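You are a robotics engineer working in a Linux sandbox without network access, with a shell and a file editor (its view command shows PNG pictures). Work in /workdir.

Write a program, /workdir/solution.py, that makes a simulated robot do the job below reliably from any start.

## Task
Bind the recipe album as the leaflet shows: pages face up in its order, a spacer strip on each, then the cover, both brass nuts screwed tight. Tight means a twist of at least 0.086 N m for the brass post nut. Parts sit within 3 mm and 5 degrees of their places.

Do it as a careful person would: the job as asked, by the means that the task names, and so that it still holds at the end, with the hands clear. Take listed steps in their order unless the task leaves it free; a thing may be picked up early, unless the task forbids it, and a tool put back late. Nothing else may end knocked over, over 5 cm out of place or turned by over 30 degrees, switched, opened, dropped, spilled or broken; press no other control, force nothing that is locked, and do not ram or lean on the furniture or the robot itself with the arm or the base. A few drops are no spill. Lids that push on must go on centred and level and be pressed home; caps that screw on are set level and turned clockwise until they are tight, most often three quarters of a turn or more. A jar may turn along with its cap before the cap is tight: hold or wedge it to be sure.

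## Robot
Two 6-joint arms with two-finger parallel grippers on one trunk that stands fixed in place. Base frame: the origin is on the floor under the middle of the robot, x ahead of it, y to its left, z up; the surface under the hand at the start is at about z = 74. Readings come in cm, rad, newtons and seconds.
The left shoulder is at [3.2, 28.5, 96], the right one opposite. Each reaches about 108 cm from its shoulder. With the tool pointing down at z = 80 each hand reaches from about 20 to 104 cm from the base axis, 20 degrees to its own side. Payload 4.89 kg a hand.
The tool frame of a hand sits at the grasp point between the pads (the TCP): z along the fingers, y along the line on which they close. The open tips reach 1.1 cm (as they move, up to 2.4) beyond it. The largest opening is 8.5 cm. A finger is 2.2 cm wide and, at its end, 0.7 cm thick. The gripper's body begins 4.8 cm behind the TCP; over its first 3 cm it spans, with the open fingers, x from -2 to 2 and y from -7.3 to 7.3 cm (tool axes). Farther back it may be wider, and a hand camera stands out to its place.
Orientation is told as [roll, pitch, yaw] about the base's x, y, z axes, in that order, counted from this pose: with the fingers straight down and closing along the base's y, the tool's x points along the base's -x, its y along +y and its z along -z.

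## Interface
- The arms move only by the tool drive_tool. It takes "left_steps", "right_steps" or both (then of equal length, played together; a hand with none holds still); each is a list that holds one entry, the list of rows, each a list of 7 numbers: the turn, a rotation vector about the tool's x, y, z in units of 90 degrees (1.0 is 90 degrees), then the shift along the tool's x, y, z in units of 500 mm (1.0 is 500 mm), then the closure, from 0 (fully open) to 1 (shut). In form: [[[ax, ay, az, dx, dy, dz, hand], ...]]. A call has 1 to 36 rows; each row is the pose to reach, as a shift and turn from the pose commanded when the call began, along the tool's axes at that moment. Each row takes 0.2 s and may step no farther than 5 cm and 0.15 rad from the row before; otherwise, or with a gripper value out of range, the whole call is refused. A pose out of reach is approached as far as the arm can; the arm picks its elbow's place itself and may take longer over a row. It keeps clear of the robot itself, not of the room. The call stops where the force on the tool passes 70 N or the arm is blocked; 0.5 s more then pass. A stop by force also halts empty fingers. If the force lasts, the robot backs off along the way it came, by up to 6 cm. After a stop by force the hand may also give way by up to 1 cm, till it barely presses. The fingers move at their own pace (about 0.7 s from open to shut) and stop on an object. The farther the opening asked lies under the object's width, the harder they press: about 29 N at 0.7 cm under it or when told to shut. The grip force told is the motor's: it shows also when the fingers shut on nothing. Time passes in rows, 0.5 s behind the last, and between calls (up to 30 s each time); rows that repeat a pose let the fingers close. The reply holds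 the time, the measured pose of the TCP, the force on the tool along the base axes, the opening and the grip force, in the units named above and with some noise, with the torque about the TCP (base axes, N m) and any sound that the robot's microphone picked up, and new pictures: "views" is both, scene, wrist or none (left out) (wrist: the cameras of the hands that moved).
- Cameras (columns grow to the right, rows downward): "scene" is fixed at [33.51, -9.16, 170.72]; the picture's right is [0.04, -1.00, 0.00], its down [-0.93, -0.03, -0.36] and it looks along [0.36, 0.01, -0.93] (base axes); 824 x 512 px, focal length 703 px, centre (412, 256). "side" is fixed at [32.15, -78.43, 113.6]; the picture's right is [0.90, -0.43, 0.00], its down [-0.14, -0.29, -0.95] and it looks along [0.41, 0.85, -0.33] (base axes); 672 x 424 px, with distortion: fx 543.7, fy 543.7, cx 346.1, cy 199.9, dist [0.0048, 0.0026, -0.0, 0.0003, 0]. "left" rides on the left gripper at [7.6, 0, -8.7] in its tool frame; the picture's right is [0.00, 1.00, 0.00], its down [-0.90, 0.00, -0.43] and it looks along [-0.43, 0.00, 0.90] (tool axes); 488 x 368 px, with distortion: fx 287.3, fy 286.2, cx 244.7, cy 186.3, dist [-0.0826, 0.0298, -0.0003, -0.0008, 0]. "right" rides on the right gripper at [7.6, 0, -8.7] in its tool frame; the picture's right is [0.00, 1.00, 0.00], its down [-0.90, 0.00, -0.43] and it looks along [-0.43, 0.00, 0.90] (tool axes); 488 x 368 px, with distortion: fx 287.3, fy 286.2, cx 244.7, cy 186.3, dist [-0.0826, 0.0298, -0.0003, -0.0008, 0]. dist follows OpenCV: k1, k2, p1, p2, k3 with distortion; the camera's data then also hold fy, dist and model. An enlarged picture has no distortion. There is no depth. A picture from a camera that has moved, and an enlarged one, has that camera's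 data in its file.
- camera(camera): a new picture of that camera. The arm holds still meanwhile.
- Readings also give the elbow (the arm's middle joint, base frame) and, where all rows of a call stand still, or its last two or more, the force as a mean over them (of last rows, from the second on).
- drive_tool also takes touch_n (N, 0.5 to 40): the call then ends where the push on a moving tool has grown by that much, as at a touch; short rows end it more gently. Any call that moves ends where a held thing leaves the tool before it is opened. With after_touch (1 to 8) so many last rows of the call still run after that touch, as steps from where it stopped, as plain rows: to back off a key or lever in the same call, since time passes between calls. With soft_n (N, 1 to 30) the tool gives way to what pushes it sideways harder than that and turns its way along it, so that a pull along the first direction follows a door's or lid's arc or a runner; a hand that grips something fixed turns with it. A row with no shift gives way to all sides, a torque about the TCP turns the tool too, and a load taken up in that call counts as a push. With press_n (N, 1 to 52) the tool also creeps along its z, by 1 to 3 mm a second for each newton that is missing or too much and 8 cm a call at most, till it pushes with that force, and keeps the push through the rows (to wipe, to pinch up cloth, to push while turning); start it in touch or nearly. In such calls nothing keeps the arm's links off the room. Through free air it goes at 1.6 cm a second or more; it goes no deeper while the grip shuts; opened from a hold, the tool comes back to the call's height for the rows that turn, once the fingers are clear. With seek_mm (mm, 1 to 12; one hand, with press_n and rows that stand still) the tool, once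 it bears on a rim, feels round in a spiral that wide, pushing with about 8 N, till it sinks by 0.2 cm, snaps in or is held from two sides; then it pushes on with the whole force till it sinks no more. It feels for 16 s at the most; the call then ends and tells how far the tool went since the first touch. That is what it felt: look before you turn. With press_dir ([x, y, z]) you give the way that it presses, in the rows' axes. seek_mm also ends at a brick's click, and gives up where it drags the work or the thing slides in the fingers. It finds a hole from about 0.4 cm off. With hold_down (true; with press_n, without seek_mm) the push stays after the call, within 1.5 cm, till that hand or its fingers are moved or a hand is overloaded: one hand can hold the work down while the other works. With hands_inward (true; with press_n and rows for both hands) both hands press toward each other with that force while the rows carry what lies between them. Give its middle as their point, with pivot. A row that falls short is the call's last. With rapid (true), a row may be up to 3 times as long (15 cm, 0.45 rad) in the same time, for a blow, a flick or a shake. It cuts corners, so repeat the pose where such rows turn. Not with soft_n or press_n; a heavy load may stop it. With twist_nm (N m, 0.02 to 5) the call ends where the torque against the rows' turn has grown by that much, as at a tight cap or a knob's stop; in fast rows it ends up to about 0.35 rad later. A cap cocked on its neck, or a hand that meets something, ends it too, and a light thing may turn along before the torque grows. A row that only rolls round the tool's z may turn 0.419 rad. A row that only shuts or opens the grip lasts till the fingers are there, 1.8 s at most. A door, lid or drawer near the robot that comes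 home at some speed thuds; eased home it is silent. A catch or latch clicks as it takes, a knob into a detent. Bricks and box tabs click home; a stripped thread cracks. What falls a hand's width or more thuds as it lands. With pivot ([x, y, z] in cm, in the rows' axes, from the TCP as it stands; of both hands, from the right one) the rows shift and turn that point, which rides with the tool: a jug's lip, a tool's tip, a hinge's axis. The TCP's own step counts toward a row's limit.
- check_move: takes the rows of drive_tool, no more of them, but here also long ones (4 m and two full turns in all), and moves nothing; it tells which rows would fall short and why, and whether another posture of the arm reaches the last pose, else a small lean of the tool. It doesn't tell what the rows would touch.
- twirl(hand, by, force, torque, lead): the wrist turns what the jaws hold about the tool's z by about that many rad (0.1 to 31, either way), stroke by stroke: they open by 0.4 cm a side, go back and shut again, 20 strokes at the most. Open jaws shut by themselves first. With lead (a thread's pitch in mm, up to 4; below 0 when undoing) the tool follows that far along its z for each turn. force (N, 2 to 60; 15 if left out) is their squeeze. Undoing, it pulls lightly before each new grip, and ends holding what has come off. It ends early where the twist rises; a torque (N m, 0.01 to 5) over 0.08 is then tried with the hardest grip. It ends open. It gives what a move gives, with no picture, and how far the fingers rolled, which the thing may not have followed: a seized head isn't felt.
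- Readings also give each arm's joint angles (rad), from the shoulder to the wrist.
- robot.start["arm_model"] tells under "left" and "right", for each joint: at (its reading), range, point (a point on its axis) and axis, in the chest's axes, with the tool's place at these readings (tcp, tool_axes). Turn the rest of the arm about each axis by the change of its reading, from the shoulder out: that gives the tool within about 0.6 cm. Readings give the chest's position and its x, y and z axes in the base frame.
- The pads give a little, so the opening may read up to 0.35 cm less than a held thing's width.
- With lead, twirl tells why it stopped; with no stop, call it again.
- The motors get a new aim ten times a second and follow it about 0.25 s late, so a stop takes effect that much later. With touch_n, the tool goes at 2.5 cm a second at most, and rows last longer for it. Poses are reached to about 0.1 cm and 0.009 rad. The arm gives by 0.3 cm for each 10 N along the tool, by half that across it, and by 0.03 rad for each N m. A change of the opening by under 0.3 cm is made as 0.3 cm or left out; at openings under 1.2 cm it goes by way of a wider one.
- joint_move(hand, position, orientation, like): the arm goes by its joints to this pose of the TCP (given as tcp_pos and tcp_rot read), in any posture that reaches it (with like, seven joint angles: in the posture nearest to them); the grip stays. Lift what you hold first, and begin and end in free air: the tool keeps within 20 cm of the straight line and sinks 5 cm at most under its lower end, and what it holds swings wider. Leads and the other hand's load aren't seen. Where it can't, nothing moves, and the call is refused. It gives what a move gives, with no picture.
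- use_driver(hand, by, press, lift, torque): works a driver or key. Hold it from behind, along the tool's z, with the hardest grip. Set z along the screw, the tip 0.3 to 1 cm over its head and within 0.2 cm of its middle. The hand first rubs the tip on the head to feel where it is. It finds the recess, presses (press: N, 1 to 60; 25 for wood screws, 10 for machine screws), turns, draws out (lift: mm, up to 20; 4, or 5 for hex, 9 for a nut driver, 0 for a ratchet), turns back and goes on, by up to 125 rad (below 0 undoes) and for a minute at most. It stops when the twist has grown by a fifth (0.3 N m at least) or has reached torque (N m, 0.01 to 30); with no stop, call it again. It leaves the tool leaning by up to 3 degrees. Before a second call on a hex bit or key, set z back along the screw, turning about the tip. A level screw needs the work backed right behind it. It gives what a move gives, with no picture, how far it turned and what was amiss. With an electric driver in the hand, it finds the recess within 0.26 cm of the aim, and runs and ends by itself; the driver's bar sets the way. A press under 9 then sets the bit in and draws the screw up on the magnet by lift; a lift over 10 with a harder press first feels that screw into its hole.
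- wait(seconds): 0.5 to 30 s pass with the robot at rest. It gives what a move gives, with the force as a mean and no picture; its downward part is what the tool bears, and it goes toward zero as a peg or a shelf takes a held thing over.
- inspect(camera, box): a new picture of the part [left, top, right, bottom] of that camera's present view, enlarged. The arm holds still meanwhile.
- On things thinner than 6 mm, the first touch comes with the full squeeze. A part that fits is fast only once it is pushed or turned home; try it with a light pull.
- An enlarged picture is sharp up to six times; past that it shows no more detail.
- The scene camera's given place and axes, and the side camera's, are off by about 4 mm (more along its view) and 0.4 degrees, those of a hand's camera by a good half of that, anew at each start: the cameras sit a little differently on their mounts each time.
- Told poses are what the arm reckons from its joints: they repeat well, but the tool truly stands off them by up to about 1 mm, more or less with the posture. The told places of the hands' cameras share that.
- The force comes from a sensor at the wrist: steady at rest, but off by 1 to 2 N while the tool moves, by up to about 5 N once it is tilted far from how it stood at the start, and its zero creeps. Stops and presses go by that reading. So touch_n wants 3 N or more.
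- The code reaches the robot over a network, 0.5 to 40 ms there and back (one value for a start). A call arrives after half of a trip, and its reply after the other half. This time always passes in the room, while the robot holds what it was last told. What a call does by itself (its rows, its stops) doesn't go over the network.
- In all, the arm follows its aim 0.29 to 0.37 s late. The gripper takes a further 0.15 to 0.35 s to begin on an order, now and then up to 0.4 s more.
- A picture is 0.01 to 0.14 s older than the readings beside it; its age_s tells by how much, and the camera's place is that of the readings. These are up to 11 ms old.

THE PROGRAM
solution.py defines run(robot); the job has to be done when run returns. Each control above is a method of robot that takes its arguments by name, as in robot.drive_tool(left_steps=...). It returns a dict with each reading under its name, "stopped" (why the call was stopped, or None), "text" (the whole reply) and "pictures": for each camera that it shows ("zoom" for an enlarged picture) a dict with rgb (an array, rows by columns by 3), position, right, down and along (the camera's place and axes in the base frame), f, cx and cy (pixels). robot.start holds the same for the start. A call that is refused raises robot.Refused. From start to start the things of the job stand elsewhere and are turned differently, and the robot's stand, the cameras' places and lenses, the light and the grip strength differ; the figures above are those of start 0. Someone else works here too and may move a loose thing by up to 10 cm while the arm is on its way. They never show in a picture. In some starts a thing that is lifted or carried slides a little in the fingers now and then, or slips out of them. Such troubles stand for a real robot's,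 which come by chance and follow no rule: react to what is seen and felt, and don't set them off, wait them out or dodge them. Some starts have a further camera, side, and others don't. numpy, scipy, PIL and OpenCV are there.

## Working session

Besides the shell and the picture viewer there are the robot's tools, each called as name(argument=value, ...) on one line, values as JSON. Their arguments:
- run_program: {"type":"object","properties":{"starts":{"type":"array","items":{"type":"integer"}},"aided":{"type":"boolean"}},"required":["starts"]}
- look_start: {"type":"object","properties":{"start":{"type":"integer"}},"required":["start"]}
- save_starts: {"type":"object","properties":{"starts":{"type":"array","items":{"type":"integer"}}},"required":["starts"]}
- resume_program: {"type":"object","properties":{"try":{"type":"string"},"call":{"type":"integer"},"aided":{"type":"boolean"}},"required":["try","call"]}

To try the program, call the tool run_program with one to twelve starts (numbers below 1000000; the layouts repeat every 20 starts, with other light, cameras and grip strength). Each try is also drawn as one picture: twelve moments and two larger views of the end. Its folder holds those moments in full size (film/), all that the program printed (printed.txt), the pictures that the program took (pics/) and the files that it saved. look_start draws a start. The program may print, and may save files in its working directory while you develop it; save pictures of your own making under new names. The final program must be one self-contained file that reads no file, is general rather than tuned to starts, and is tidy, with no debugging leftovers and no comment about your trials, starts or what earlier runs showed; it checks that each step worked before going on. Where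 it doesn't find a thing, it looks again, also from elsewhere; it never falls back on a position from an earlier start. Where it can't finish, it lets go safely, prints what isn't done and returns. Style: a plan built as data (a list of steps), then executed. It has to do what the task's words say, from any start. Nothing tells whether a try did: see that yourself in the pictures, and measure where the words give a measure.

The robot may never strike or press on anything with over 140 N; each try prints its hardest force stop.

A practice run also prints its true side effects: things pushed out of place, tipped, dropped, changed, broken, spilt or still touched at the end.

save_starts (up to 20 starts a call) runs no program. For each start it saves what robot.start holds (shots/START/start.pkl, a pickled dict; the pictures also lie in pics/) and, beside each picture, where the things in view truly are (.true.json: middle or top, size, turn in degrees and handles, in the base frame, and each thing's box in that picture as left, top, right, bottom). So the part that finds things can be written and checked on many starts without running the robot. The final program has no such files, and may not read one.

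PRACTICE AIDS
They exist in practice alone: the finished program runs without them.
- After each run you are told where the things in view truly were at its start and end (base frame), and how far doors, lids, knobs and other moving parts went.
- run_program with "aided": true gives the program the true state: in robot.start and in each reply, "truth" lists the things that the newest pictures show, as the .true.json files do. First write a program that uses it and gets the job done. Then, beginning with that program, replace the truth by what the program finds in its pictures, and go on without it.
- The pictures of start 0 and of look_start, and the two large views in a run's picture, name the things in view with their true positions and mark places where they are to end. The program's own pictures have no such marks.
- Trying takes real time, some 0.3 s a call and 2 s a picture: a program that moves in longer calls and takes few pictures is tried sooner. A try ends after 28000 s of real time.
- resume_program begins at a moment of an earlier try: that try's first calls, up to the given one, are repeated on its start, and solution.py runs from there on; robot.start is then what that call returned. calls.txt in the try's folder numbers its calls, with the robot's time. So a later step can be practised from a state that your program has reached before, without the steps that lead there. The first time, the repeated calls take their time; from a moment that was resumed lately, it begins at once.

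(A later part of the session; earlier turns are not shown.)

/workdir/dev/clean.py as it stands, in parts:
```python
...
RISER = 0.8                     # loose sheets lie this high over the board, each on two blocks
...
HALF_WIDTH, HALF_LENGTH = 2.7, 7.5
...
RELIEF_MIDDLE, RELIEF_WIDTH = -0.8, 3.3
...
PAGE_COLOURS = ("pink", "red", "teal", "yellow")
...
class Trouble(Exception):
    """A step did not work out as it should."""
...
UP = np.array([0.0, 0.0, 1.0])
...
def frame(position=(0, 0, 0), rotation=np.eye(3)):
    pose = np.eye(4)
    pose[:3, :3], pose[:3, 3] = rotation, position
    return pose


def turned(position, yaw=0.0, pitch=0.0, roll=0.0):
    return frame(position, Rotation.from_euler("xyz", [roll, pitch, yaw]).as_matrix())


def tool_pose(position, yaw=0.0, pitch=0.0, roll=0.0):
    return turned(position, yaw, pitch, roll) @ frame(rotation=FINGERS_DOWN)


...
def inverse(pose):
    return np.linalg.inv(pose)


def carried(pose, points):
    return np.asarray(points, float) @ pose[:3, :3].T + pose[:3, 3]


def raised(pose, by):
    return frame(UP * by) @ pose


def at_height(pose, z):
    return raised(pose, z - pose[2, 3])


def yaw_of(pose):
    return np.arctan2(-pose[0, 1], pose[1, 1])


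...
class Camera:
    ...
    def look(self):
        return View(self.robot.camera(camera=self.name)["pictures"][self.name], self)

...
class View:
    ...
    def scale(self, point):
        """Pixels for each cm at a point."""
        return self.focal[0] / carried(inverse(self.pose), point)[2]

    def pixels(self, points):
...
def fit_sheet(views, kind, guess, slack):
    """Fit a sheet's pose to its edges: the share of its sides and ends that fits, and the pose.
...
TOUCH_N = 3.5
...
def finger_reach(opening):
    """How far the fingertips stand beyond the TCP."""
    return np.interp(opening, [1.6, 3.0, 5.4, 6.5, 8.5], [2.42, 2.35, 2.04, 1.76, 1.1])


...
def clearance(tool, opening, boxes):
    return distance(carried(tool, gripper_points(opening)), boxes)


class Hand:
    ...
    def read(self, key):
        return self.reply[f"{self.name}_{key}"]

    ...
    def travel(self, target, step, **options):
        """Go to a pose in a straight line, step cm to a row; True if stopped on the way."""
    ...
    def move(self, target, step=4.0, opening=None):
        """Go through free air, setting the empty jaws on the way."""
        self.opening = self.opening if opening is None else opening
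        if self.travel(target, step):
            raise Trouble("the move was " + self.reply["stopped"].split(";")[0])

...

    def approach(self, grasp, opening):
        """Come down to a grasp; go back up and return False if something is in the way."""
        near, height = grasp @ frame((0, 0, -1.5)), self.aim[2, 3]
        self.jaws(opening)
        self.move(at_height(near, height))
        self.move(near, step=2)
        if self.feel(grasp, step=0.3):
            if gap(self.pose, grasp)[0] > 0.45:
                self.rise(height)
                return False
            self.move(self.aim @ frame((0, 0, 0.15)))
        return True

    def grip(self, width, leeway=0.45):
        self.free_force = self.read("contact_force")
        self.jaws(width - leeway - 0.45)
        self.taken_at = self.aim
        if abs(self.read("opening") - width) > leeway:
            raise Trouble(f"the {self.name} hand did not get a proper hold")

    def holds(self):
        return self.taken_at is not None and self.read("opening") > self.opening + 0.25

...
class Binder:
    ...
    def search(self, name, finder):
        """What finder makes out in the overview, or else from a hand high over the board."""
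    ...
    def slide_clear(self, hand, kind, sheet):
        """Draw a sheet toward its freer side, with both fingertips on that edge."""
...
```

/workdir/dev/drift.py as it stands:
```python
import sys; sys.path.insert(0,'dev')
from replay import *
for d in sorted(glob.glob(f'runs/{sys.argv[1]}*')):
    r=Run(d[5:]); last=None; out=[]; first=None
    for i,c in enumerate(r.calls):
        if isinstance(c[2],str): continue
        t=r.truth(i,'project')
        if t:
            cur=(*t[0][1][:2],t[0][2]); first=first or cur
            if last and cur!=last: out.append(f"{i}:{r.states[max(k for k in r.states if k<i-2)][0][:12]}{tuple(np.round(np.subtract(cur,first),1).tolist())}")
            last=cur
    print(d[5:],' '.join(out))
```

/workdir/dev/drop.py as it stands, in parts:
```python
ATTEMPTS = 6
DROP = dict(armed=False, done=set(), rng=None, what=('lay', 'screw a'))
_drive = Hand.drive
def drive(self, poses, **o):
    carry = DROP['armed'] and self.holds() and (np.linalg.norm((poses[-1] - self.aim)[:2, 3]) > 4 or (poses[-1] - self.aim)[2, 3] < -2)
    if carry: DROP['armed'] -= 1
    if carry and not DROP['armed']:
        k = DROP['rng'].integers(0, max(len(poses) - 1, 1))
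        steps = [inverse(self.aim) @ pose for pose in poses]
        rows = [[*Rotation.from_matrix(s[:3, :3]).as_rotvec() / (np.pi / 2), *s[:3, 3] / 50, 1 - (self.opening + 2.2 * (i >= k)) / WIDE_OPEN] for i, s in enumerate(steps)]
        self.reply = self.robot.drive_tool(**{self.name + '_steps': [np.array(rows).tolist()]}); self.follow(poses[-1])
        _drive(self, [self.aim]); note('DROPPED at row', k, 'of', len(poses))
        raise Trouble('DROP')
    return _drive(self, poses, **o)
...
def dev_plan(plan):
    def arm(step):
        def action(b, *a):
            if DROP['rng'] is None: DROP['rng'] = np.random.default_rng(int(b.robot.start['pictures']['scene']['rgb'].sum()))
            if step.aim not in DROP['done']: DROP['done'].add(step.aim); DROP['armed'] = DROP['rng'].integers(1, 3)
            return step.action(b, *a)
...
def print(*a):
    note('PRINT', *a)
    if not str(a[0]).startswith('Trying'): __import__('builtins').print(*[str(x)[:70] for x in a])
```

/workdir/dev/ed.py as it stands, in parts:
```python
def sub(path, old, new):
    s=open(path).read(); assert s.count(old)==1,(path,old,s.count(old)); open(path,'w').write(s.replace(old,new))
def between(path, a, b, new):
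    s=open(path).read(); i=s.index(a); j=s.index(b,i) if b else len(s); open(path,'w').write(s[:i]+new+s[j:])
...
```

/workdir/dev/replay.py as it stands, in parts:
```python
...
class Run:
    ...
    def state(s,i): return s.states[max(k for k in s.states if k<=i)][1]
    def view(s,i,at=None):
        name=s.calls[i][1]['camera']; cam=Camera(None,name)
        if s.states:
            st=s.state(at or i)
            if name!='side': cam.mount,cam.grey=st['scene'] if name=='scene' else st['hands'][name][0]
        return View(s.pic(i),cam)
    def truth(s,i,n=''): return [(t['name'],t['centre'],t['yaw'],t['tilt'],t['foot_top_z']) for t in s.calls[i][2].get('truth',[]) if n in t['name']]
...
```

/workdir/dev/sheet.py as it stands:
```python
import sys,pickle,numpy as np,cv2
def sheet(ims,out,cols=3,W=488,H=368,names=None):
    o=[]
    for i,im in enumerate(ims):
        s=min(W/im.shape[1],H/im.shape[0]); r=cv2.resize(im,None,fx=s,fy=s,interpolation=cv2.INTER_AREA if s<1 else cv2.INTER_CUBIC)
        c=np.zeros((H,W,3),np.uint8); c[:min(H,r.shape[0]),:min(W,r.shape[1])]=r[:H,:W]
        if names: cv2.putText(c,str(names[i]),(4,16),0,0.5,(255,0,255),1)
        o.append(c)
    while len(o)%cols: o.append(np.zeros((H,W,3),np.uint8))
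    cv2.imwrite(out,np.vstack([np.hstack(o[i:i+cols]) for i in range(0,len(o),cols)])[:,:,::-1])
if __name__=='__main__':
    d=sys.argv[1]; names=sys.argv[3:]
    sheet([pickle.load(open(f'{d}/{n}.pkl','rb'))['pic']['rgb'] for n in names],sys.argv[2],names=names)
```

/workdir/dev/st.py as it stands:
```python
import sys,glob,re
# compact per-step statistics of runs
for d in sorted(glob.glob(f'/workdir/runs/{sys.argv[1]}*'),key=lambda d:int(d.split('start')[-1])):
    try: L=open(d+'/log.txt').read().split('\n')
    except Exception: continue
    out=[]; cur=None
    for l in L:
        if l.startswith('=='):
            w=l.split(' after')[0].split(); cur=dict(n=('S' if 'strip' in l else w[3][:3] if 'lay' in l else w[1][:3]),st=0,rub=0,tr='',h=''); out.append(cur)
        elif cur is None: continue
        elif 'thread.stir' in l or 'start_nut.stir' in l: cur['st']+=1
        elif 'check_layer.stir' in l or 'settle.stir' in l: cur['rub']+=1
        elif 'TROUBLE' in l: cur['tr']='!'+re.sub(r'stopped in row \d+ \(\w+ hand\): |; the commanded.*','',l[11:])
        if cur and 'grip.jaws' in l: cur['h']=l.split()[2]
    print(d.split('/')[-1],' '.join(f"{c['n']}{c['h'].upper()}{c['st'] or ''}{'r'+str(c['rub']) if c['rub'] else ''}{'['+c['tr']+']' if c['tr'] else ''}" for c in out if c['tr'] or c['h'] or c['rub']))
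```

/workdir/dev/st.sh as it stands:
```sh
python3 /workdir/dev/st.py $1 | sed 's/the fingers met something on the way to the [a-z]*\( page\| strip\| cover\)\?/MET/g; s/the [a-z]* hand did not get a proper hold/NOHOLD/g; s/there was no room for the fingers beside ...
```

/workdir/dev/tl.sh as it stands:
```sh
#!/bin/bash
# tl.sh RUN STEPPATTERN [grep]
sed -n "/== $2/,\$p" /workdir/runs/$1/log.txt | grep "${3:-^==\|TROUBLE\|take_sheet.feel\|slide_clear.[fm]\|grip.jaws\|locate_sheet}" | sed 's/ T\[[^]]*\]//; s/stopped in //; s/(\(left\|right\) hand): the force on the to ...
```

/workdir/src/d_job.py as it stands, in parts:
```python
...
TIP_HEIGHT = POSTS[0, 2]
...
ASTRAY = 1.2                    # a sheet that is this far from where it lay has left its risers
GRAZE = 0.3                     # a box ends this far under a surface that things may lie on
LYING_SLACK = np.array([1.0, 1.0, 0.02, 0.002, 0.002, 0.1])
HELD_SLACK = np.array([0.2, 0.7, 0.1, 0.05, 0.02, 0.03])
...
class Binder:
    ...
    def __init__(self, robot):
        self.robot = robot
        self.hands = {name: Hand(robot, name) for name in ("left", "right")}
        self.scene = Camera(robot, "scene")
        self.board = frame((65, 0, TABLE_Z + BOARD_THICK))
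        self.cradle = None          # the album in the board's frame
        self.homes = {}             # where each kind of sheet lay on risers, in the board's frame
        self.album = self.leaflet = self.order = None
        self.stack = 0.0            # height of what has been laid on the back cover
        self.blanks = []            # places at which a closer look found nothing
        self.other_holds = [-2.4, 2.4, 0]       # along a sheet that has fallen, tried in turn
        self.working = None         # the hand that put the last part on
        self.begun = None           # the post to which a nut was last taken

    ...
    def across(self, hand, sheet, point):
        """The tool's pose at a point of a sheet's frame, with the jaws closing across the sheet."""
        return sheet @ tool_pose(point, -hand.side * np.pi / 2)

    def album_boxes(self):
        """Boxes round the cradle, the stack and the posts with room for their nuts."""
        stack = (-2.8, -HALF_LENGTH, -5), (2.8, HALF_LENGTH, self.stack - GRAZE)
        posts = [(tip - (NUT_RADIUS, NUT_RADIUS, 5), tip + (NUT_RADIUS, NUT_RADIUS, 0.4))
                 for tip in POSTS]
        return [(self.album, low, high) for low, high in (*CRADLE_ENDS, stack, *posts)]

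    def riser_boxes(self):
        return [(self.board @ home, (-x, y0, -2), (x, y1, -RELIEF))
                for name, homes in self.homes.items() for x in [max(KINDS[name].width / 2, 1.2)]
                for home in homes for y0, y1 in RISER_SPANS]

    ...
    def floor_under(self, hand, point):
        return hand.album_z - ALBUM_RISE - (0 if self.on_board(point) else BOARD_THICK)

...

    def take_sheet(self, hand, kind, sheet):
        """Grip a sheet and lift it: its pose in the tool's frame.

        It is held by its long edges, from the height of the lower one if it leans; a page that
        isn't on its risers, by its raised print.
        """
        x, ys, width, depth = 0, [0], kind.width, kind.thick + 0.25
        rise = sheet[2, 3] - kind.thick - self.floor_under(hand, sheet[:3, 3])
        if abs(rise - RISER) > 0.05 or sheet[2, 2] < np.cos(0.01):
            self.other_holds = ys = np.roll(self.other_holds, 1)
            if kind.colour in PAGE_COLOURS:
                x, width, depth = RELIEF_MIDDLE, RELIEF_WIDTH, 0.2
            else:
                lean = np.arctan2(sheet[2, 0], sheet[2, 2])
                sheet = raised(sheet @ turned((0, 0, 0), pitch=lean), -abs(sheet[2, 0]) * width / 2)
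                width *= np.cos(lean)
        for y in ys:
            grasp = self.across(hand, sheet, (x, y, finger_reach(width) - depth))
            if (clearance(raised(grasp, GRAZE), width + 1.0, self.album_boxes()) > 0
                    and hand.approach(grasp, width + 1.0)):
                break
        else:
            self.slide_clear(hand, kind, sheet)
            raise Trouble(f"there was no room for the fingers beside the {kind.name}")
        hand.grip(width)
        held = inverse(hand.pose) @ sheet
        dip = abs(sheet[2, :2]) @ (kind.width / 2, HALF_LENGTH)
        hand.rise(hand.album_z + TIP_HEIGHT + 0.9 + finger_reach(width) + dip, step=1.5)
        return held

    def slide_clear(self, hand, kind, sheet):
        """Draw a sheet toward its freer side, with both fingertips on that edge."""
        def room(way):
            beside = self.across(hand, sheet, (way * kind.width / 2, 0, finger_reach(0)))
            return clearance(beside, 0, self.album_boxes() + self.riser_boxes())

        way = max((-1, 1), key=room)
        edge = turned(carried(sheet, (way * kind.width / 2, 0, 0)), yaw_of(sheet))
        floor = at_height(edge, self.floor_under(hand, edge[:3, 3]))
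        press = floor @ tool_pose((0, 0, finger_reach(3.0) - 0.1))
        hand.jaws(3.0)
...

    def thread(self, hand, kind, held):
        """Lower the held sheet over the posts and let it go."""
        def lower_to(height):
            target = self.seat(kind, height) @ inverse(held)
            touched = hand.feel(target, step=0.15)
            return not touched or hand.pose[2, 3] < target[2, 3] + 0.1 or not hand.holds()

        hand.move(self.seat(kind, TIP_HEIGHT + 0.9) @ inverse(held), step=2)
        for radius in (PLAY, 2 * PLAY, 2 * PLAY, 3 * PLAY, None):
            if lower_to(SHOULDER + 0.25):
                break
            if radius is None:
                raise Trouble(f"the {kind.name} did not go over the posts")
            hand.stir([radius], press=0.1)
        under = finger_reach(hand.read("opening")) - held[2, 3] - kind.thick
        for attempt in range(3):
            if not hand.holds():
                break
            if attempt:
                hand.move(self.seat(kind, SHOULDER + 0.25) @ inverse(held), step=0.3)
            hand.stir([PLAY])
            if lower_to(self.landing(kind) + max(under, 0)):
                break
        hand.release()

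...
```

```bash
cd /workdir && dev/st.sh 028; python3 dev/drift.py 028
```

```text
028_start81 redL* red[!SLID] redL3 SL* S[!SLID] SL2 yelR* yelR1 SL* S[!SLID] SL1 teaL* tea[!no teal page is in view] tea[!no teal page is in view] tea[!no teal page is in view] tea[!no teal page is in view] tea[!no teal page is in view]
028_start83 redL* redL[!LOST] redL1 SL* SL2 yelR* yelR1 SL* S[!SLID] S[!SLID] SL2 teaL* teaL[!LOST] teaL4 SR* SR1 pinL* pin[!SLID] pin[!SLID] pin[!SLID] pin[!SLID] pin[!SLID]
028_start86 redL* redL1 SL* SL1 yelR* yelR1 SL* SR1 teaL[!LOST] tea[!SLID] tea[!SLID] teaL* teaL1 SR* SR2 pinL* pin[!no pink page is in view] pin[!no pink page is in view] pin[!no pink page is in view] pin[!no pink page is in view] pin[!no pink page is in view]
028_start87 redL* redL1 SL* SL3 yelR* yelR1 SL* SL1 teaL* teaL3 SR* SR1 pinL* pinL1 SR* SR1 covR* covR[!NOHOLD] covR1 scrL* scrR scrL* scrL
028_start89 redL* redL1 SL* SL1 yelR* yelR[!NOHOLD] yelR1 SL* SL1 teaL* teaL1 SR* S[!SLID] S[!SLID] SL2 pinL* pinL1 SR* S[!SLID] SL1 covR* cov[!no title cover is in view] cov[!no title cover is in view] cov[!no title cover is in view] cov[!no title cover is in view] cov[!no title cover is in view]
028_start90 redL* redL1 SL* SL1 yelR* yelR1 SL* S[!SLID] SL1 teaL* teaL[!NOHOLD] teaL[!NOHOLD] teaL1 SR* S[!SLID] SL1 pinL* pin[!SLID] pin[!SLID] pin[!SLID] pinL1 SR* SR1 covR[!LOST] covR* covR1 scrR* scrL[!LOST] scrL scrR* scrR[!LOST] scrL[!LOST] scrL
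028_start92 redL* redL[!NOHOLD] redL[!NOHOLD] redL1 SL* S[!SLID] SL1 yelR* yelR1 SL* SL1 teaL* teaL2 SR* S[!SLID] SL1 pinL* pinL[!NOHOLD] pinL[!LOST] pinL[!NOHOLD] pinL[!NOHOLD] pinL1 SR* SR1 Sr1 covR* covR1 scrR* scrR[!LOST] scrR scrR* scrR
028_start94 redL* redL2 SL* SL2 Sr1 yelR* yelR1 SL* S[!SLID] S[!SLID] S[!SLID] S[!SLID] S[!SLID]
028_start81 175:lay a strip (-0.2, 0.0, 0.0)
028_start83 
028_start86 
028_start87 
028_start89 
028_start90 
028_start92 118:lay the red (0.2, 0.0, 0.0) 646:lay the pink(0.4, 0.0, -1.0) 1050:screw a nut (0.4, 0.1, -1.0) 1053:screw a nut (0.4, 0.2, -1.0)
028_start94 
```

```bash
cd /workdir && python3 - <<'P'
exec(open('dev/replay.py').read())
ims=[];names=[]
for r,n in ((81,'teal'),(86,'pink'),(89,'title')):
    R=Run(f'028_start{r}'); ks=sorted(R.idx)[-3:]
    print(r,ks,R.truth(ks[-1],n))
    c=np.array(R.truth(ks[-1],n)[0][1])
    for i in ks:
        v=R.view(i); p=v.pixels(c).astype(int); h=int(11*v.scale(c)); w=int(h*1.33)
        im=np.pad(v.rgb.astype(np.uint8),((200,200),(200,200),(0,0)))
        ims.append(im[p[1]+200-h:p[1]+200+h,p[0]+200-w:p[0]+200+w]); names.append(f'{r} {i}')
sheet(ims,'/tmp/v.png',cols=3,W=330,H=248,names=names)
P
```

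```text
81 [445, 447, 450] [('teal recipe page', [67.7, 8.2, 77.5], -90.0, 55, [75.1, 79.8])]
86 [597, 599, 602] [('pink recipe page', [67.5, 2.4, 77.8], -90.0, 58, [75.4, 80.3])]
89 [749, 751, 754] [('album title cover', [68.5, -1.4, 77.0], -90.0, 43, [75.1, 79.0])]
```

View /tmp/v.png

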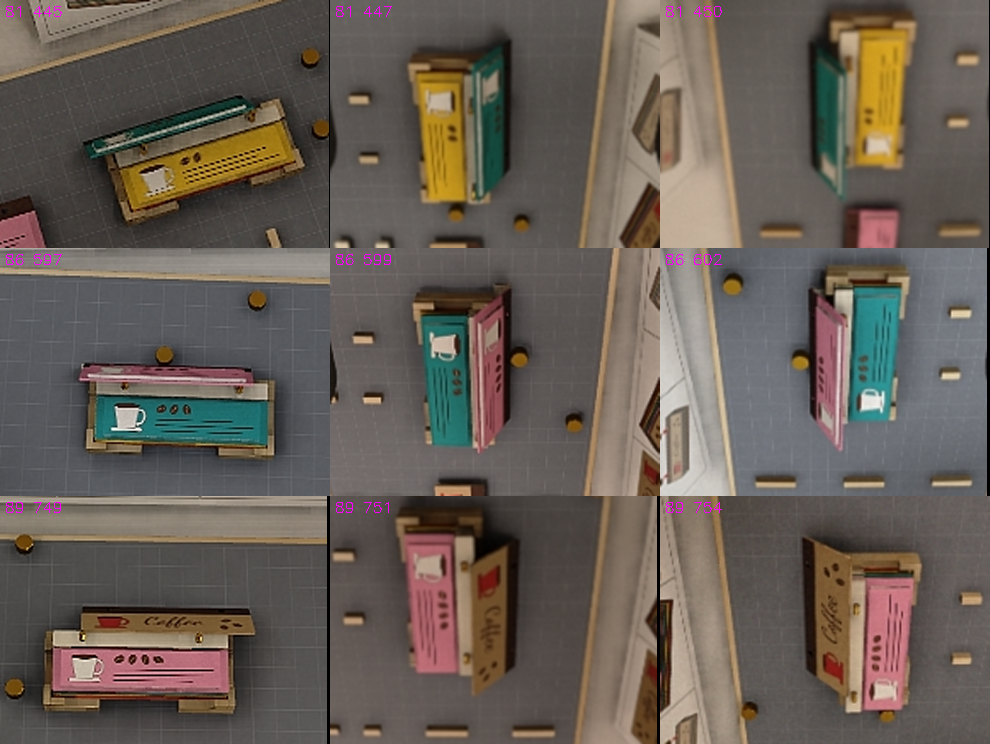

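```bash
cd /workdir && grep -h "left the tool" runs/02[2-8]*/log.txt | grep '^  #' | awk '{print $4}' | sort | uniq -c; for d in runs/02[2-8]*; do echo -n "${d#runs/}:$(grep '^  #' $d/log.txt | grep -c 'left the tool') "; done | sed 's/_start/./g'; echo; grep -B3 -A3 "STOP.*\(70\|passed\|exceed\)" runs/028_start87/log.txt | grep -v "changed by" | cut -c1-200 | head -12; dev/tl.sh 028_start94 'lay a strip on the yellow' 'locate_sheet\|slide_clear\|approach.feel' 24
```

```text
      3 examine_hold.move
      5 grip.jaws
      1 put.move
     10 rise.move
      2 start_nut.move
      4 thread.move
      1 thread.stir
      3 tip_over.move
022.10:0 022.12:0 022.14:0 022.17:0 022.6:0 022.9:0 023.10:1 023.12:1 023.14:1 023.17:0 023.6:0 023.9:1 024.11:2 024.18:1 024.23:0 024.29:0 024.33:0 024.35:0 024.37:0 024.39:2 024.4:1 024.7:0 025.19:0 025.23:0 025.40:1 025.41:0 025.46:1 025.50:0 025.52:0 025.54:0 026.40:0 027.19:0 027.40:2 027.46:0 027.54:0 027.62:3 027.64:0 027.65:0 027.66:0 027.68:0 027.74:3 027.75:0 027.78:0 028.81:0 028.83:2 028.86:1 028.87:0 028.89:0 028.90:4 028.92:2 028.94:0 
  #235 346.1 r approach.move p[70.81, -1.32, 79.17] r[-0.229, -0.005, 1.588] F[-0.5, -0.8, -0.5] T[0.12, -0.09, 0.05] op 4.27 
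  #237 349.2 r approach.move p[71.2, -1.31, 77.85] r[-0.227, -0.004, 1.588] F[0.3, -0.8, 2.2] T[0.08, 0.01, 0.05] op 4.27 
  #238 350.2 r grip.jaws p[71.14, -1.35, 77.98] r[-0.223, -0.004, 1.588] F[-1.7, -0.1, 1.8] T[0.11, 0.06, 0.03] op 3.29 STOP stopped in row 1 (right hand): the force on the tool passed its limit at 70
  #239 351.8 r rise.move p[71.26, -1.34, 83.53] r[-0.227, -0.004, 1.588] F[-0.1, -0.6, -1.5] T[0.08, -0.06, 0.03] op 3.29 
  #240 353.7 r put.move p[71.57, -19.59, 83.46] r[0.007, -0.004, 1.571] F[0.3, -0.1, -0.9] T[0.02, 0.03, 0.0] op 3.29 
  #241 355.1 r put.move p[71.66, -19.55, 79.41] r[0.005, -0.004, 1.573] F[0.0, -0.5, -0.6] T[0.07, -0.01, 0.02] op 3.29 
    > locate_sheet [55.98  0.98 76.1 ] r[-0.4 -0.  -0.1]
  #306 458.9 l approach.feel p[56.05,0.95,78.03] r[0.0,0.002,-1.568] F[-0.1,-0.2,0.2] op 2.36 
    > locate_sheet [73.55  1.27 75.46] r[ 0.2  0.6 -0.3]
  #321 480.7 l slide_clear.jaws p[73.52,1.39,84.1] r[-0.002,0.001,-1.569] F[-0.2,-0.6,0.2] op 3.04 
  #322 484.0 l slide_clear.move p[74.32,1.25,84.16] r[-0.001,0.002,0.0] F[0.1,-0.4,0.1] op 3.04 
  #323 490.8 l slide_clear.feel p[74.28,1.28,78.56] r[-0.001,0.002,0.0] F[0.6,-0.4,0.9] op 3.04 STOP row 32 touch
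  #324 491.9 l slide_clear.move p[74.28,1.28,78.54] r[-0.003,0.0,-0.002] F[-0.2,0.4,4.5] op 3.04 
  #325 493.1 l take_sheet.slide_clear p[74.72,1.31,78.53] r[-0.003,0.0,0.0] F[1.2,-0.5,2.6] op 3.04 STOP row 4 touch
    > locate_sheet [73.54  1.26 75.5 ] r[ 0.6  0.6 -0.2]
  #333 505.3 l slide_clear.jaws p[73.46,1.36,84.11] r[-0.002,-0.002,-1.568] F[0.1,-0.2,0.3] op 3.04 
  #334 508.6 l slide_clear.move p[74.2,1.31,84.11] r[-0.002,0.0,-0.007] F[0.3,-0.3,0.2] op 3.04 
  #335 515.3 l slide_clear.feel p[74.24,1.26,78.57] r[-0.002,0.0,-0.007] F[0.0,0.3,1.5] op 3.04 STOP row 31 touch
  #336 516.4 l slide_clear.move p[74.24,1.26,78.55] r[-0.004,-0.002,-0.009] F[-0.3,0.4,4.5] op 3.04 
  #337 517.9 l take_sheet.slide_clear p[74.96,1.21,78.54] r[-0.004,-0.002,-0.007] F[0.8,-0.4,3.3] op 3.04 STOP row 5 touch
    > locate_sheet [73.57  1.26 75.39] r[-0.1  0.7 -0.4]
  #345 530.1 l slide_clear.jaws p[73.49,1.32,84.16] r[0.0,0.0,-1.569] F[0.3,0.3,0.2] op 3.04 
  #346 533.4 l slide_clear.move p[74.29,1.26,84.08] r[0.0,0.0,-0.005] F[-0.4,-0.2,0.3] op 3.04 
  #347 540.0 l slide_clear.feel p[74.34,1.24,78.58] r[-0.002,0.0,-0.005] F[0.4,0.2,1.0] op 3.04 STOP row 30 touch
  #348 541.0 l slide_clear.move p[74.34,1.24,78.57] r[-0.002,0.0,-0.005] F[0.1,-0.1,2.8] op 3.04 
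  #349 542.4 l take_sheet.slide_clear p[74.92,1.31,78.57] r[-0.004,-0.002,-0.005] F[0.7,0.0,3.8] op 3.04 STOP row 4 touch
    > locate_sheet [73.58  1.26 75.45] r[ 0.3  0.6 -0.3]
  #357 554.5 l slide_clear.jaws p[73.52,1.36,84.12] r[0.0,0.0,-1.571] F[0.4,-0.2,0.6] op 3.0 
  #358 557.7 l slide_clear.move p[74.32,1.28,84.19] r[0.0,0.0,-0.01] F[0.0,-0.5,0.2] op 3.0 
  #359 565.2 l slide_clear.feel p[74.34,1.28,77.76] r[0.0,0.002,-0.01] F[0.2,-0.2,1.1] op 3.0 STOP row 35 touch
```

```bash
cd /workdir && cat > dev/nh.py <<'P'
# for each take of a fallen sheet: estimate vs truth and the outcome
exec(open('dev/replay.py').read())
import re,os
for d in sorted(glob.glob(f'runs/{sys.argv[1]}*')):
    R=Run(os.path.basename(d)); L=open(R.dir+'/log.txt').read().split('\n')
    for k,l in enumerate(L):
        if 'TROUBLE' in l and re.search(sys.argv[2],l):
            j=max(i for i in range(k) if '> locate_sheet' in L[i] or L[i].startswith('=='))
            if L[j].startswith('=='): continue
            c=int(re.search(r'#(\d+)',[x for x in L[:j] if 'camera' in x][-1])[1]); st=R.state(c)['b']; alb=(st['board']@st['cradle'])[:3,3]
            nm=re.search(r'fit_sheet (\w+)',L[j-1])[1]
            e=np.array(re.findall(r'-?\d+\.\d*',L[j]),float)
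            if not len(e): print(d[9:],c,nm,'None',[(np.array(t[1])-alb,t[2:4]) for t in R.truth(c,nm)][:1]); continue
            t=min(R.truth(c,nm),key=lambda t:np.linalg.norm(np.array(t[1])-e[:3]))
            g=[re.sub(r'.* p\[.*?, .*?, (.*?)\].*F\[(.*?)\].*op ([\d.]+).*',r'z\1 F\2 op\3',x).replace(', ',',') for x in L[j:k] if re.search('approach.feel|grip.jaws|slide_clear.feel',x)]
            print(d[14:],c,nm,'est',(e[:3]-alb).round(1),e[3:].round(),'true',(np.array(t[1])-alb).round(1),t[2]+90,t[3],'|',' | '.join(g[-2:]))
P
python3 dev/nh.py 028 'proper hold'; echo; python3 dev/nh.py 028 'no room'
```

```text
87 686 title est [ 0.8 -0.5  3. ] [  0. -17.   1.] true [ 1.  -0.4  2.9] 1.0 16 | z80.31 F0.1,0.2,-0.2 op6.24 | z81.28 F2.4,0.7,19.3 op3.89
89 226 yellow est [  8.7 -11.5  -0.8] [-3. -0.  1.] true [  8.7 -11.5  -0.8] 1.0 3 | z78.05 F-0.1,0.9,0.6 op4.37 | z78.12 F0.2,0.4,2.5 op2.42
90 385 teal est [-5.3 18.2 -0.4] [ -0. -17.   0.] true [-5.3 18.2 -0.3] 0.0 16 | z78.02 F0.5,-0.4,0.4 op4.29 | z78.21 F-2.4,-0.1,7.8 op2.44
90 399 teal est [-4.8 18.1 -0.4] [ -1. -18.  -0.] true [-4.8 18.1 -0.3] 0.0 16 | z78.07 F0.1,0.2,0.9 op4.37 | z78.21 F-0.3,0.5,7.3 op2.48
92 78 red est [3.8 2.8 1. ] [ 38.   6. 173.] true [ 5.3  2.8 -0.1] -2.0 23 | z79.13 F1.3,-1.2,-1.0 op4.37 | z79.14 F0.9,-1.3,1.1 op2.44
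92 113 red est [ 8.5 22.8 -0.6] [ 0.  2. -1.] true [ 7.1 22.7 -0.4] 179.0 0 | z77.54 F0.3,0.0,0.7 op6.41 | z77.8 F-3.3,-0.7,5.4 op4.59
92 600 pink est [ 3.6 14.2  0.2] [-10.   5.  -2.] true [ 3.7 14.1  0.4] -1.0 12 | z78.93 F0.1,0.4,0.8 op4.37 | z78.92 F1.3,0.1,2.2 op2.49
92 628 pink est [ 4.3 15.  -0.3] [-6.  7. 13.] true [ 4.4 15.  -0.2] 14.0 9 | z78.58 F-0.1,0.0,0.2 op4.37 | z78.57 F0.2,0.3,0.1 op2.44
92 641 pink est [ 4.4 15.  -0.8] [ 4.  1. 14.] true [ 4.5 15.  -0.7] 14.0 4 | z77.76 F0.0,-0.2,0.7 op4.31 | z78.45 F-6.7,-0.3,12.8 op2.6

81 78 red est [ 6.1  3.6 -1.3] [-0.  0.  0.] true [ 6.2  3.5 -1.2] 0.0 0 | z77.64 F0.2,-0.1,0.7 op3.04
81 170 spacer est [-4.6  1.2 -1.1] [ 0.  0. -1.] true [-4.6  1.2 -1.3] -1.0 0 | z77.74 F0.3,0.6,0.5 op3.0
81 333 spacer est [ 4.6  0.4 -1.1] [0. 1. 1.] true [ 4.6  0.3 -1.3] 1.0 0 | z77.73 F0.2,0.2,-0.3 op3.04
83 315 spacer est [ 4.6  1.3 -1.2] [-0.  0.  2.] true [ 4.6  1.2 -1.3] 2.0 180 | z77.7 F-0.5,-0.1,0.5 op3.04
83 327 spacer est [ 4.8  1.2 -1.1] [0. 1. 4.] true [ 4.8  1.1 -1.3] 4.0 180 | z78.98 F-0.7,0.0,1.9 op2.43 | z77.7 F-0.5,0.0,0.9 op3.04
83 601 pink est [ 6.4  3.5 -0.6] [5. 1. 1.] true [ 6.4  3.4 -0.5] 1.0 5 | z78.14 F0.8,-1.0,0.8 op2.96
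83 613 pink est [ 6.6  3.6 -0.6] [5. 0. 1.] true [ 6.5  3.5 -0.5] 1.0 5 | z78.1 F0.4,-0.4,0.8 op2.96
83 625 pink est [ 6.7  3.6 -0.6] [5. 0. 1.] true [ 6.7  3.4 -0.5] 1.0 5 | z78.07 F0.0,-0.6,0.5 op3.0
83 637 pink est [ 6.8  3.7 -0.6] [5. 0. 0.] true [ 6.8  3.5 -0.5] 0.0 5 | z78.03 F0.4,-0.5,1.0 op3.0
83 649 pink est [ 6.9  3.6 -0.6] [5. 0. 0.] true [ 6.9  3.4 -0.5] 0.0 5 | z78.01 F0.5,-0.3,0.5 op3.04
86 355 teal est [ 8.3  5.7 -1.3] [-0. -0.  6.] true [ 8.3  5.8 -1.2] 6.0 0 | z78.09 F0.0,-1.5,0.4 op4.35 | z77.62 F0.1,-0.9,0.6 op3.04
86 372 teal est [ 8.5  5.7 -1.3] [-0. -1.  6.] true [ 8.5  5.7 -1.2] 6.0 0 | z78.39 F-0.1,-1.2,0.7 op4.29 | z77.62 F0.0,-1.1,0.4 op2.94
89 461 spacer est [ 4.8 -1.  -1.1] [-0.  1.  1.] true [ 4.8 -1.  -1.4] 1.0 180 | z77.84 F-0.3,0.8,0.0 op3.0
89 473 spacer est [ 4.9 -1.  -1.1] [-0.  1.  1.] true [ 4.9 -1.  -1.4] 1.0 180 | z77.86 F-0.5,0.4,1.9 op2.96
89 637 spacer est [ 4.9 -0.2 -1.2] [ 0.  0. -0.] true [ 4.9 -0.2 -1.4] 0.0 0 | z77.75 F-0.5,0.5,1.3 op3.04
90 299 spacer est [ 4.7  0.2 -0.9] [ 0.  1. -0.] true [ 4.7  0.2 -1.2] 0.0 0 | z77.81 F0.4,-0.1,0.6 op3.03
90 499 spacer est [ 5.2 -0.7 -0.9] [-0.  1.  0.] true [ 5.3 -0.8 -1.2] 1.0 0 | z77.81 F0.3,0.3,0.9 op3.0
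90 587 pink est [ 5.9  3.2 -0. ] [ 0. 21. -0.] true [ 6.   3.2 -0.1] 0.0 21 | z79.08 F0.1,-0.6,0.9 op4.33 | z78.14 F0.1,-0.2,0.6 op3.0
90 604 pink est [ 5.9  3.2 -0. ] [-0. 21. -0.] true [ 6.   3.2 -0.1] 0.0 21 | z79.1 F-0.1,-0.2,0.9 op4.33 | z78.13 F0.3,-0.3,1.1 op3.0
90 621 pink est [ 5.9  3.2 -0. ] [ 0. 21. -0.] true [ 6.   3.2 -0.1] 0.0 21 | z79.06 F-0.3,-0.2,1.7 op4.33 | z78.1 F0.5,-0.7,1.1 op3.0
92 201 spacer est [ 4.5  1.5 -1.2] [0. 1. 1.] true [ 4.6  1.4 -1.3] 1.0 180 | z77.67 F0.1,0.0,1.3 op3.0
92 514 spacer est [ 4.8  0.1 -1.2] [0. 1. 1.] true [ 4.9  0.  -1.3] 1.0 0 | z77.67 F-0.2,-0.1,2.0 op2.97
94 320 spacer est [ 4.5  0.2 -1. ] [ 0.  1. -0.] true [ 4.5  0.3 -1.3] 0.0 0 | z78.56 F0.6,-0.4,0.9 op3.04
94 332 spacer est [ 4.5  0.2 -1. ] [ 1.  1. -0.] true [ 4.5  0.3 -1.3] 0.0 0 | z78.57 F0.0,0.3,1.5 op3.04
94 344 spacer est [ 4.5  0.2 -1.1] [-0.  1. -0.] true [ 4.5  0.3 -1.3] 0.0 0 | z78.58 F0.4,0.2,1.0 op3.04
94 356 spacer est [ 4.5  0.2 -1. ] [ 0.  1. -0.] true [ 4.5  0.3 -1.3] 0.0 0 | z77.76 F0.2,-0.2,1.1 op3.0
94 368 spacer est [ 4.8  0.2 -1.1] [ 0.  1. -0.] true [ 4.8  0.3 -1.3] 0.0 0 | z77.76 F0.1,-0.4,1.4 op3.04
```

```bash
cd /workdir && for x in "83 #60[3-6]" "86 #3\(5[7-9]\|6[0-5]\)" "90 #59[0-7]" "81 #8[0-3]" "89 #46[3-6]"; do set -- $x; echo $1; grep "^  $2 " runs/028_start$1/log.txt | grep -v "jaws\|rise" | sed 's/ T\[[^]]*\]//; s/ r\[[^]]*\]//; s/stopped in //; s/(\(left\|right\) hand): the force on the tool changed.*/touch/; s/, /,/g' | cut -c1-120 | tail -5; done
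```

```text
83
  #603 910.1 l slide_clear.move p[73.08,4.79,84.24] F[-0.2,-0.5,0.1] op 2.96 
  #604 917.3 l slide_clear.feel p[73.05,4.82,78.14] F[0.8,-1.0,0.8] op 2.96 STOP row 33 touch
  #605 918.4 l slide_clear.move p[73.05,4.82,78.13] F[0.4,-0.7,2.5] op 2.96 
  #606 920.9 l take_sheet.slide_clear p[75.2,4.85,77.96] F[-0.1,-0.4,0.0] op 2.96 
86
  #359 537.2 l approach.feel p[71.36,9.08,78.09] F[0.0,-1.5,0.4] op 4.35 STOP row 6 touch
  #362 543.5 l slide_clear.move p[75.04,7.0,84.19] F[-0.1,-0.8,-0.4] op 3.04 
  #363 551.3 l slide_clear.feel p[75.05,7.0,77.62] F[0.1,-0.9,0.6] op 3.04 STOP row 36 touch
  #364 552.4 l slide_clear.move p[75.05,7.0,77.61] F[-0.6,-0.3,4.0] op 3.04 
  #365 553.5 l take_sheet.slide_clear p[75.22,6.98,77.62] F[0.2,-0.4,3.1] op 3.04 STOP row 3 touch
90
  #591 876.3 l approach.feel p[75.04,1.77,79.08] F[0.1,-0.6,0.9] op 4.33 STOP row 6 touch
  #594 882.7 l slide_clear.move p[77.36,4.22,84.0] F[-0.2,-0.7,-0.4] op 3.0 
  #595 889.7 l slide_clear.feel p[77.35,4.13,78.14] F[0.1,-0.2,0.6] op 3.0 STOP row 32 touch
  #596 890.7 l slide_clear.move p[77.35,4.13,78.13] F[0.7,-0.1,2.3] op 3.0 
  #597 893.2 l take_sheet.slide_clear p[79.55,4.15,77.98] F[-0.3,-0.3,-0.6] op 3.0 
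81
  #80 123.9 l slide_clear.move p[72.79,9.62,84.19] F[-0.2,0.5,-0.4] op 3.04 
  #81 131.6 l slide_clear.feel p[72.86,9.61,77.64] F[0.2,-0.1,0.7] op 3.04 STOP row 36 touch
  #82 132.7 l slide_clear.move p[72.86,9.61,77.63] F[-0.8,0.6,4.0] op 3.04 
  #83 134.2 l take_sheet.slide_clear p[73.48,9.65,77.64] F[-0.4,-0.2,2.2] op 3.04 STOP row 5 touch
89
  #463 663.4 r slide_clear.move p[69.56,-0.08,84.35] F[0.2,0.6,-0.7] op 3.0 
  #464 671.1 r slide_clear.feel p[69.61,-0.03,77.84] F[-0.3,0.8,0.0] op 3.0 STOP row 36 touch
  #465 672.1 r slide_clear.move p[69.61,-0.03,77.83] F[-1.0,0.3,3.4] op 3.0 
  #466 673.1 r take_sheet.slide_clear p[69.73,-0.01,77.84] F[0.5,0.9,1.0] op 3.04 STOP row 3 touch
```

```bash
cd /workdir && grep -c "slide_clear" src/d_job.py && cp -r src dev/src_028 && python3 - <<'P'
exec(open('dev/ed.py').read())
between(D,"    def take_sheet(self","    def thread(self",'''    def take_sheet(self, hand, kind, sheet):
        """Grip a sheet and lift it: its pose in the tool's frame.

        It is held by its long edges, from the height of the lower one if it leans; a page that
        isn't on its risers, by its raised print.
        """
        x, ys, width, depth = 0, [0], kind.width, kind.thick + 0.25
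        rise = sheet[2, 3] - kind.thick - self.floor_under(hand, sheet[:3, 3])
        if abs(rise - RISER) > 0.05 or sheet[2, 2] < np.cos(0.01):
            if kind.colour in PAGE_COLOURS:
                x, width, depth = RELIEF_MIDDLE, RELIEF_WIDTH, 0.2
            else:
                lean = np.arctan2(sheet[2, 0], sheet[2, 2])
                sheet = raised(sheet @ turned((0, 0, 0), pitch=lean), -abs(sheet[2, 0]) * width / 2)
                width *= np.cos(lean)
        for y in self.holds_left:
            grasp = self.across(hand, sheet, (x, y, finger_reach(width) - depth))
            if self.has_room(grasp, width + 1.0) and hand.approach(grasp, width + 1.0):
                break
        else:
            self.push_along(hand, kind, sheet)
            raise Trouble(f"there was no room for the fingers beside the {kind.name}")
        self.holds_left = sorted(self.holds_left, key=lambda other: other == y)
        hand.grip(width)
        held = inverse(hand.pose) @ sheet
        dip = abs(sheet[2, :2]) @ (kind.width / 2, HALF_LENGTH + abs(y))
        hand.rise(hand.album_z + TIP_HEIGHT + 0.9 + finger_reach(width) + dip, step=1.5)
        self.holds_left = HOLDS
        return held

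    def has_room(self, tool, opening):
        boxes = self.album_boxes() + self.riser_boxes()
        return clearance(raised(tool, GRAZE), opening, boxes) > 0.15

    def push_along(self, hand, kind, sheet):
        """Push a sheet by one end, so that the other comes out from beside the album."""
        out = -carried(inverse(sheet), self.album[:3, 3])[1]
        way = np.copysign(1, out)
        for x in (0, -0.7, 0.7, -1.4, 1.4, -2.1, 2.1):
            behind = carried(sheet, (x, -way * (HALF_LENGTH + 1.3), 0))
            start = tool_pose(behind + UP * (finger_reach(0) - kind.thick - 0.25), yaw_of(sheet))
            stroke = frame((0, way * max(5.6 - abs(out), 2.6), 0))
            if self.has_room(start, 0) and self.has_room(start @ stroke, 0):
                if hand.approach(start, 0, press=-0.1):
                    hand.travel(hand.aim @ stroke, 0.4, touch_n=1.5 * TOUCH_N)
                    return

    def examine_hold(self, hand, kind, held):
        """Look at the held sheet over the album, in front of the posts: how the hand holds it."""
        before_posts = self.album @ frame((-1.1, 3 * hand.side, 0))
        hand.move(at_height(before_posts @ inverse(held), hand.aim[2, 3]))
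        share, sheet = fit_sheet([hand.camera.look()], kind, hand.pose @ held, HELD_SLACK)
        held = inverse(hand.pose) @ sheet
        if share < 0.55 or abs(held[0, 3]) > 3.4 or not hand.holds():
            raise Trouble(f"the {kind.name} has slipped")
        return held

''')
sub(D,"x, ys, width, depth = 0, [0], kind.width","x, width, depth = 0, kind.width")
sub(D,"        self.other_holds = [-2.4, 2.4, 0]       # along a sheet that has fallen, tried in turn\n","        self.holds_left = HOLDS     # those that have just failed come last\n")
sub(D,"GRAZE = 0.3 ","HOLDS = (0, -2.4, 2.4, -5.6, 5.6)       # places along a sheet at which to grip it\nGRAZE = 0.3 ")
sub(C,"""    def approach(self, grasp, opening):
        \"\"\"Come down to a grasp; go back up and return False if something is in the way.\"\"\"
""","""    def approach(self, grasp, opening, press=0.15):
        \"\"\"Come down to a grasp, or that many cm deeper than a touch just short of it.

        Goes back up and returns False if something is in the way.
        \"\"\"
""")
sub(C,"self.move(self.aim @ frame((0, 0, 0.15)))","self.move(self.aim @ frame((0, 0, press)))")
sub(F,"ATTEMPTS = 6","ATTEMPTS = 10")
sub('dev/drop.py',"ATTEMPTS = 6\n","")
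sub('dev/drop.py',"[:2, 3]) > 4 or","[:2, 3]) > 2.5 or")
sub('dev/drop.py',"DROP['rng'].integers(1, 3)","1 + int(DROP['rng'].random() < 0.35)")
P
sed -i 's/slide_clear\./push_along./g; s/slide_clear/push_along/g' dev/tl.sh dev/nh.py; dev/build.sh rec drop f_sheets
```

```text
2
1418 lines
```

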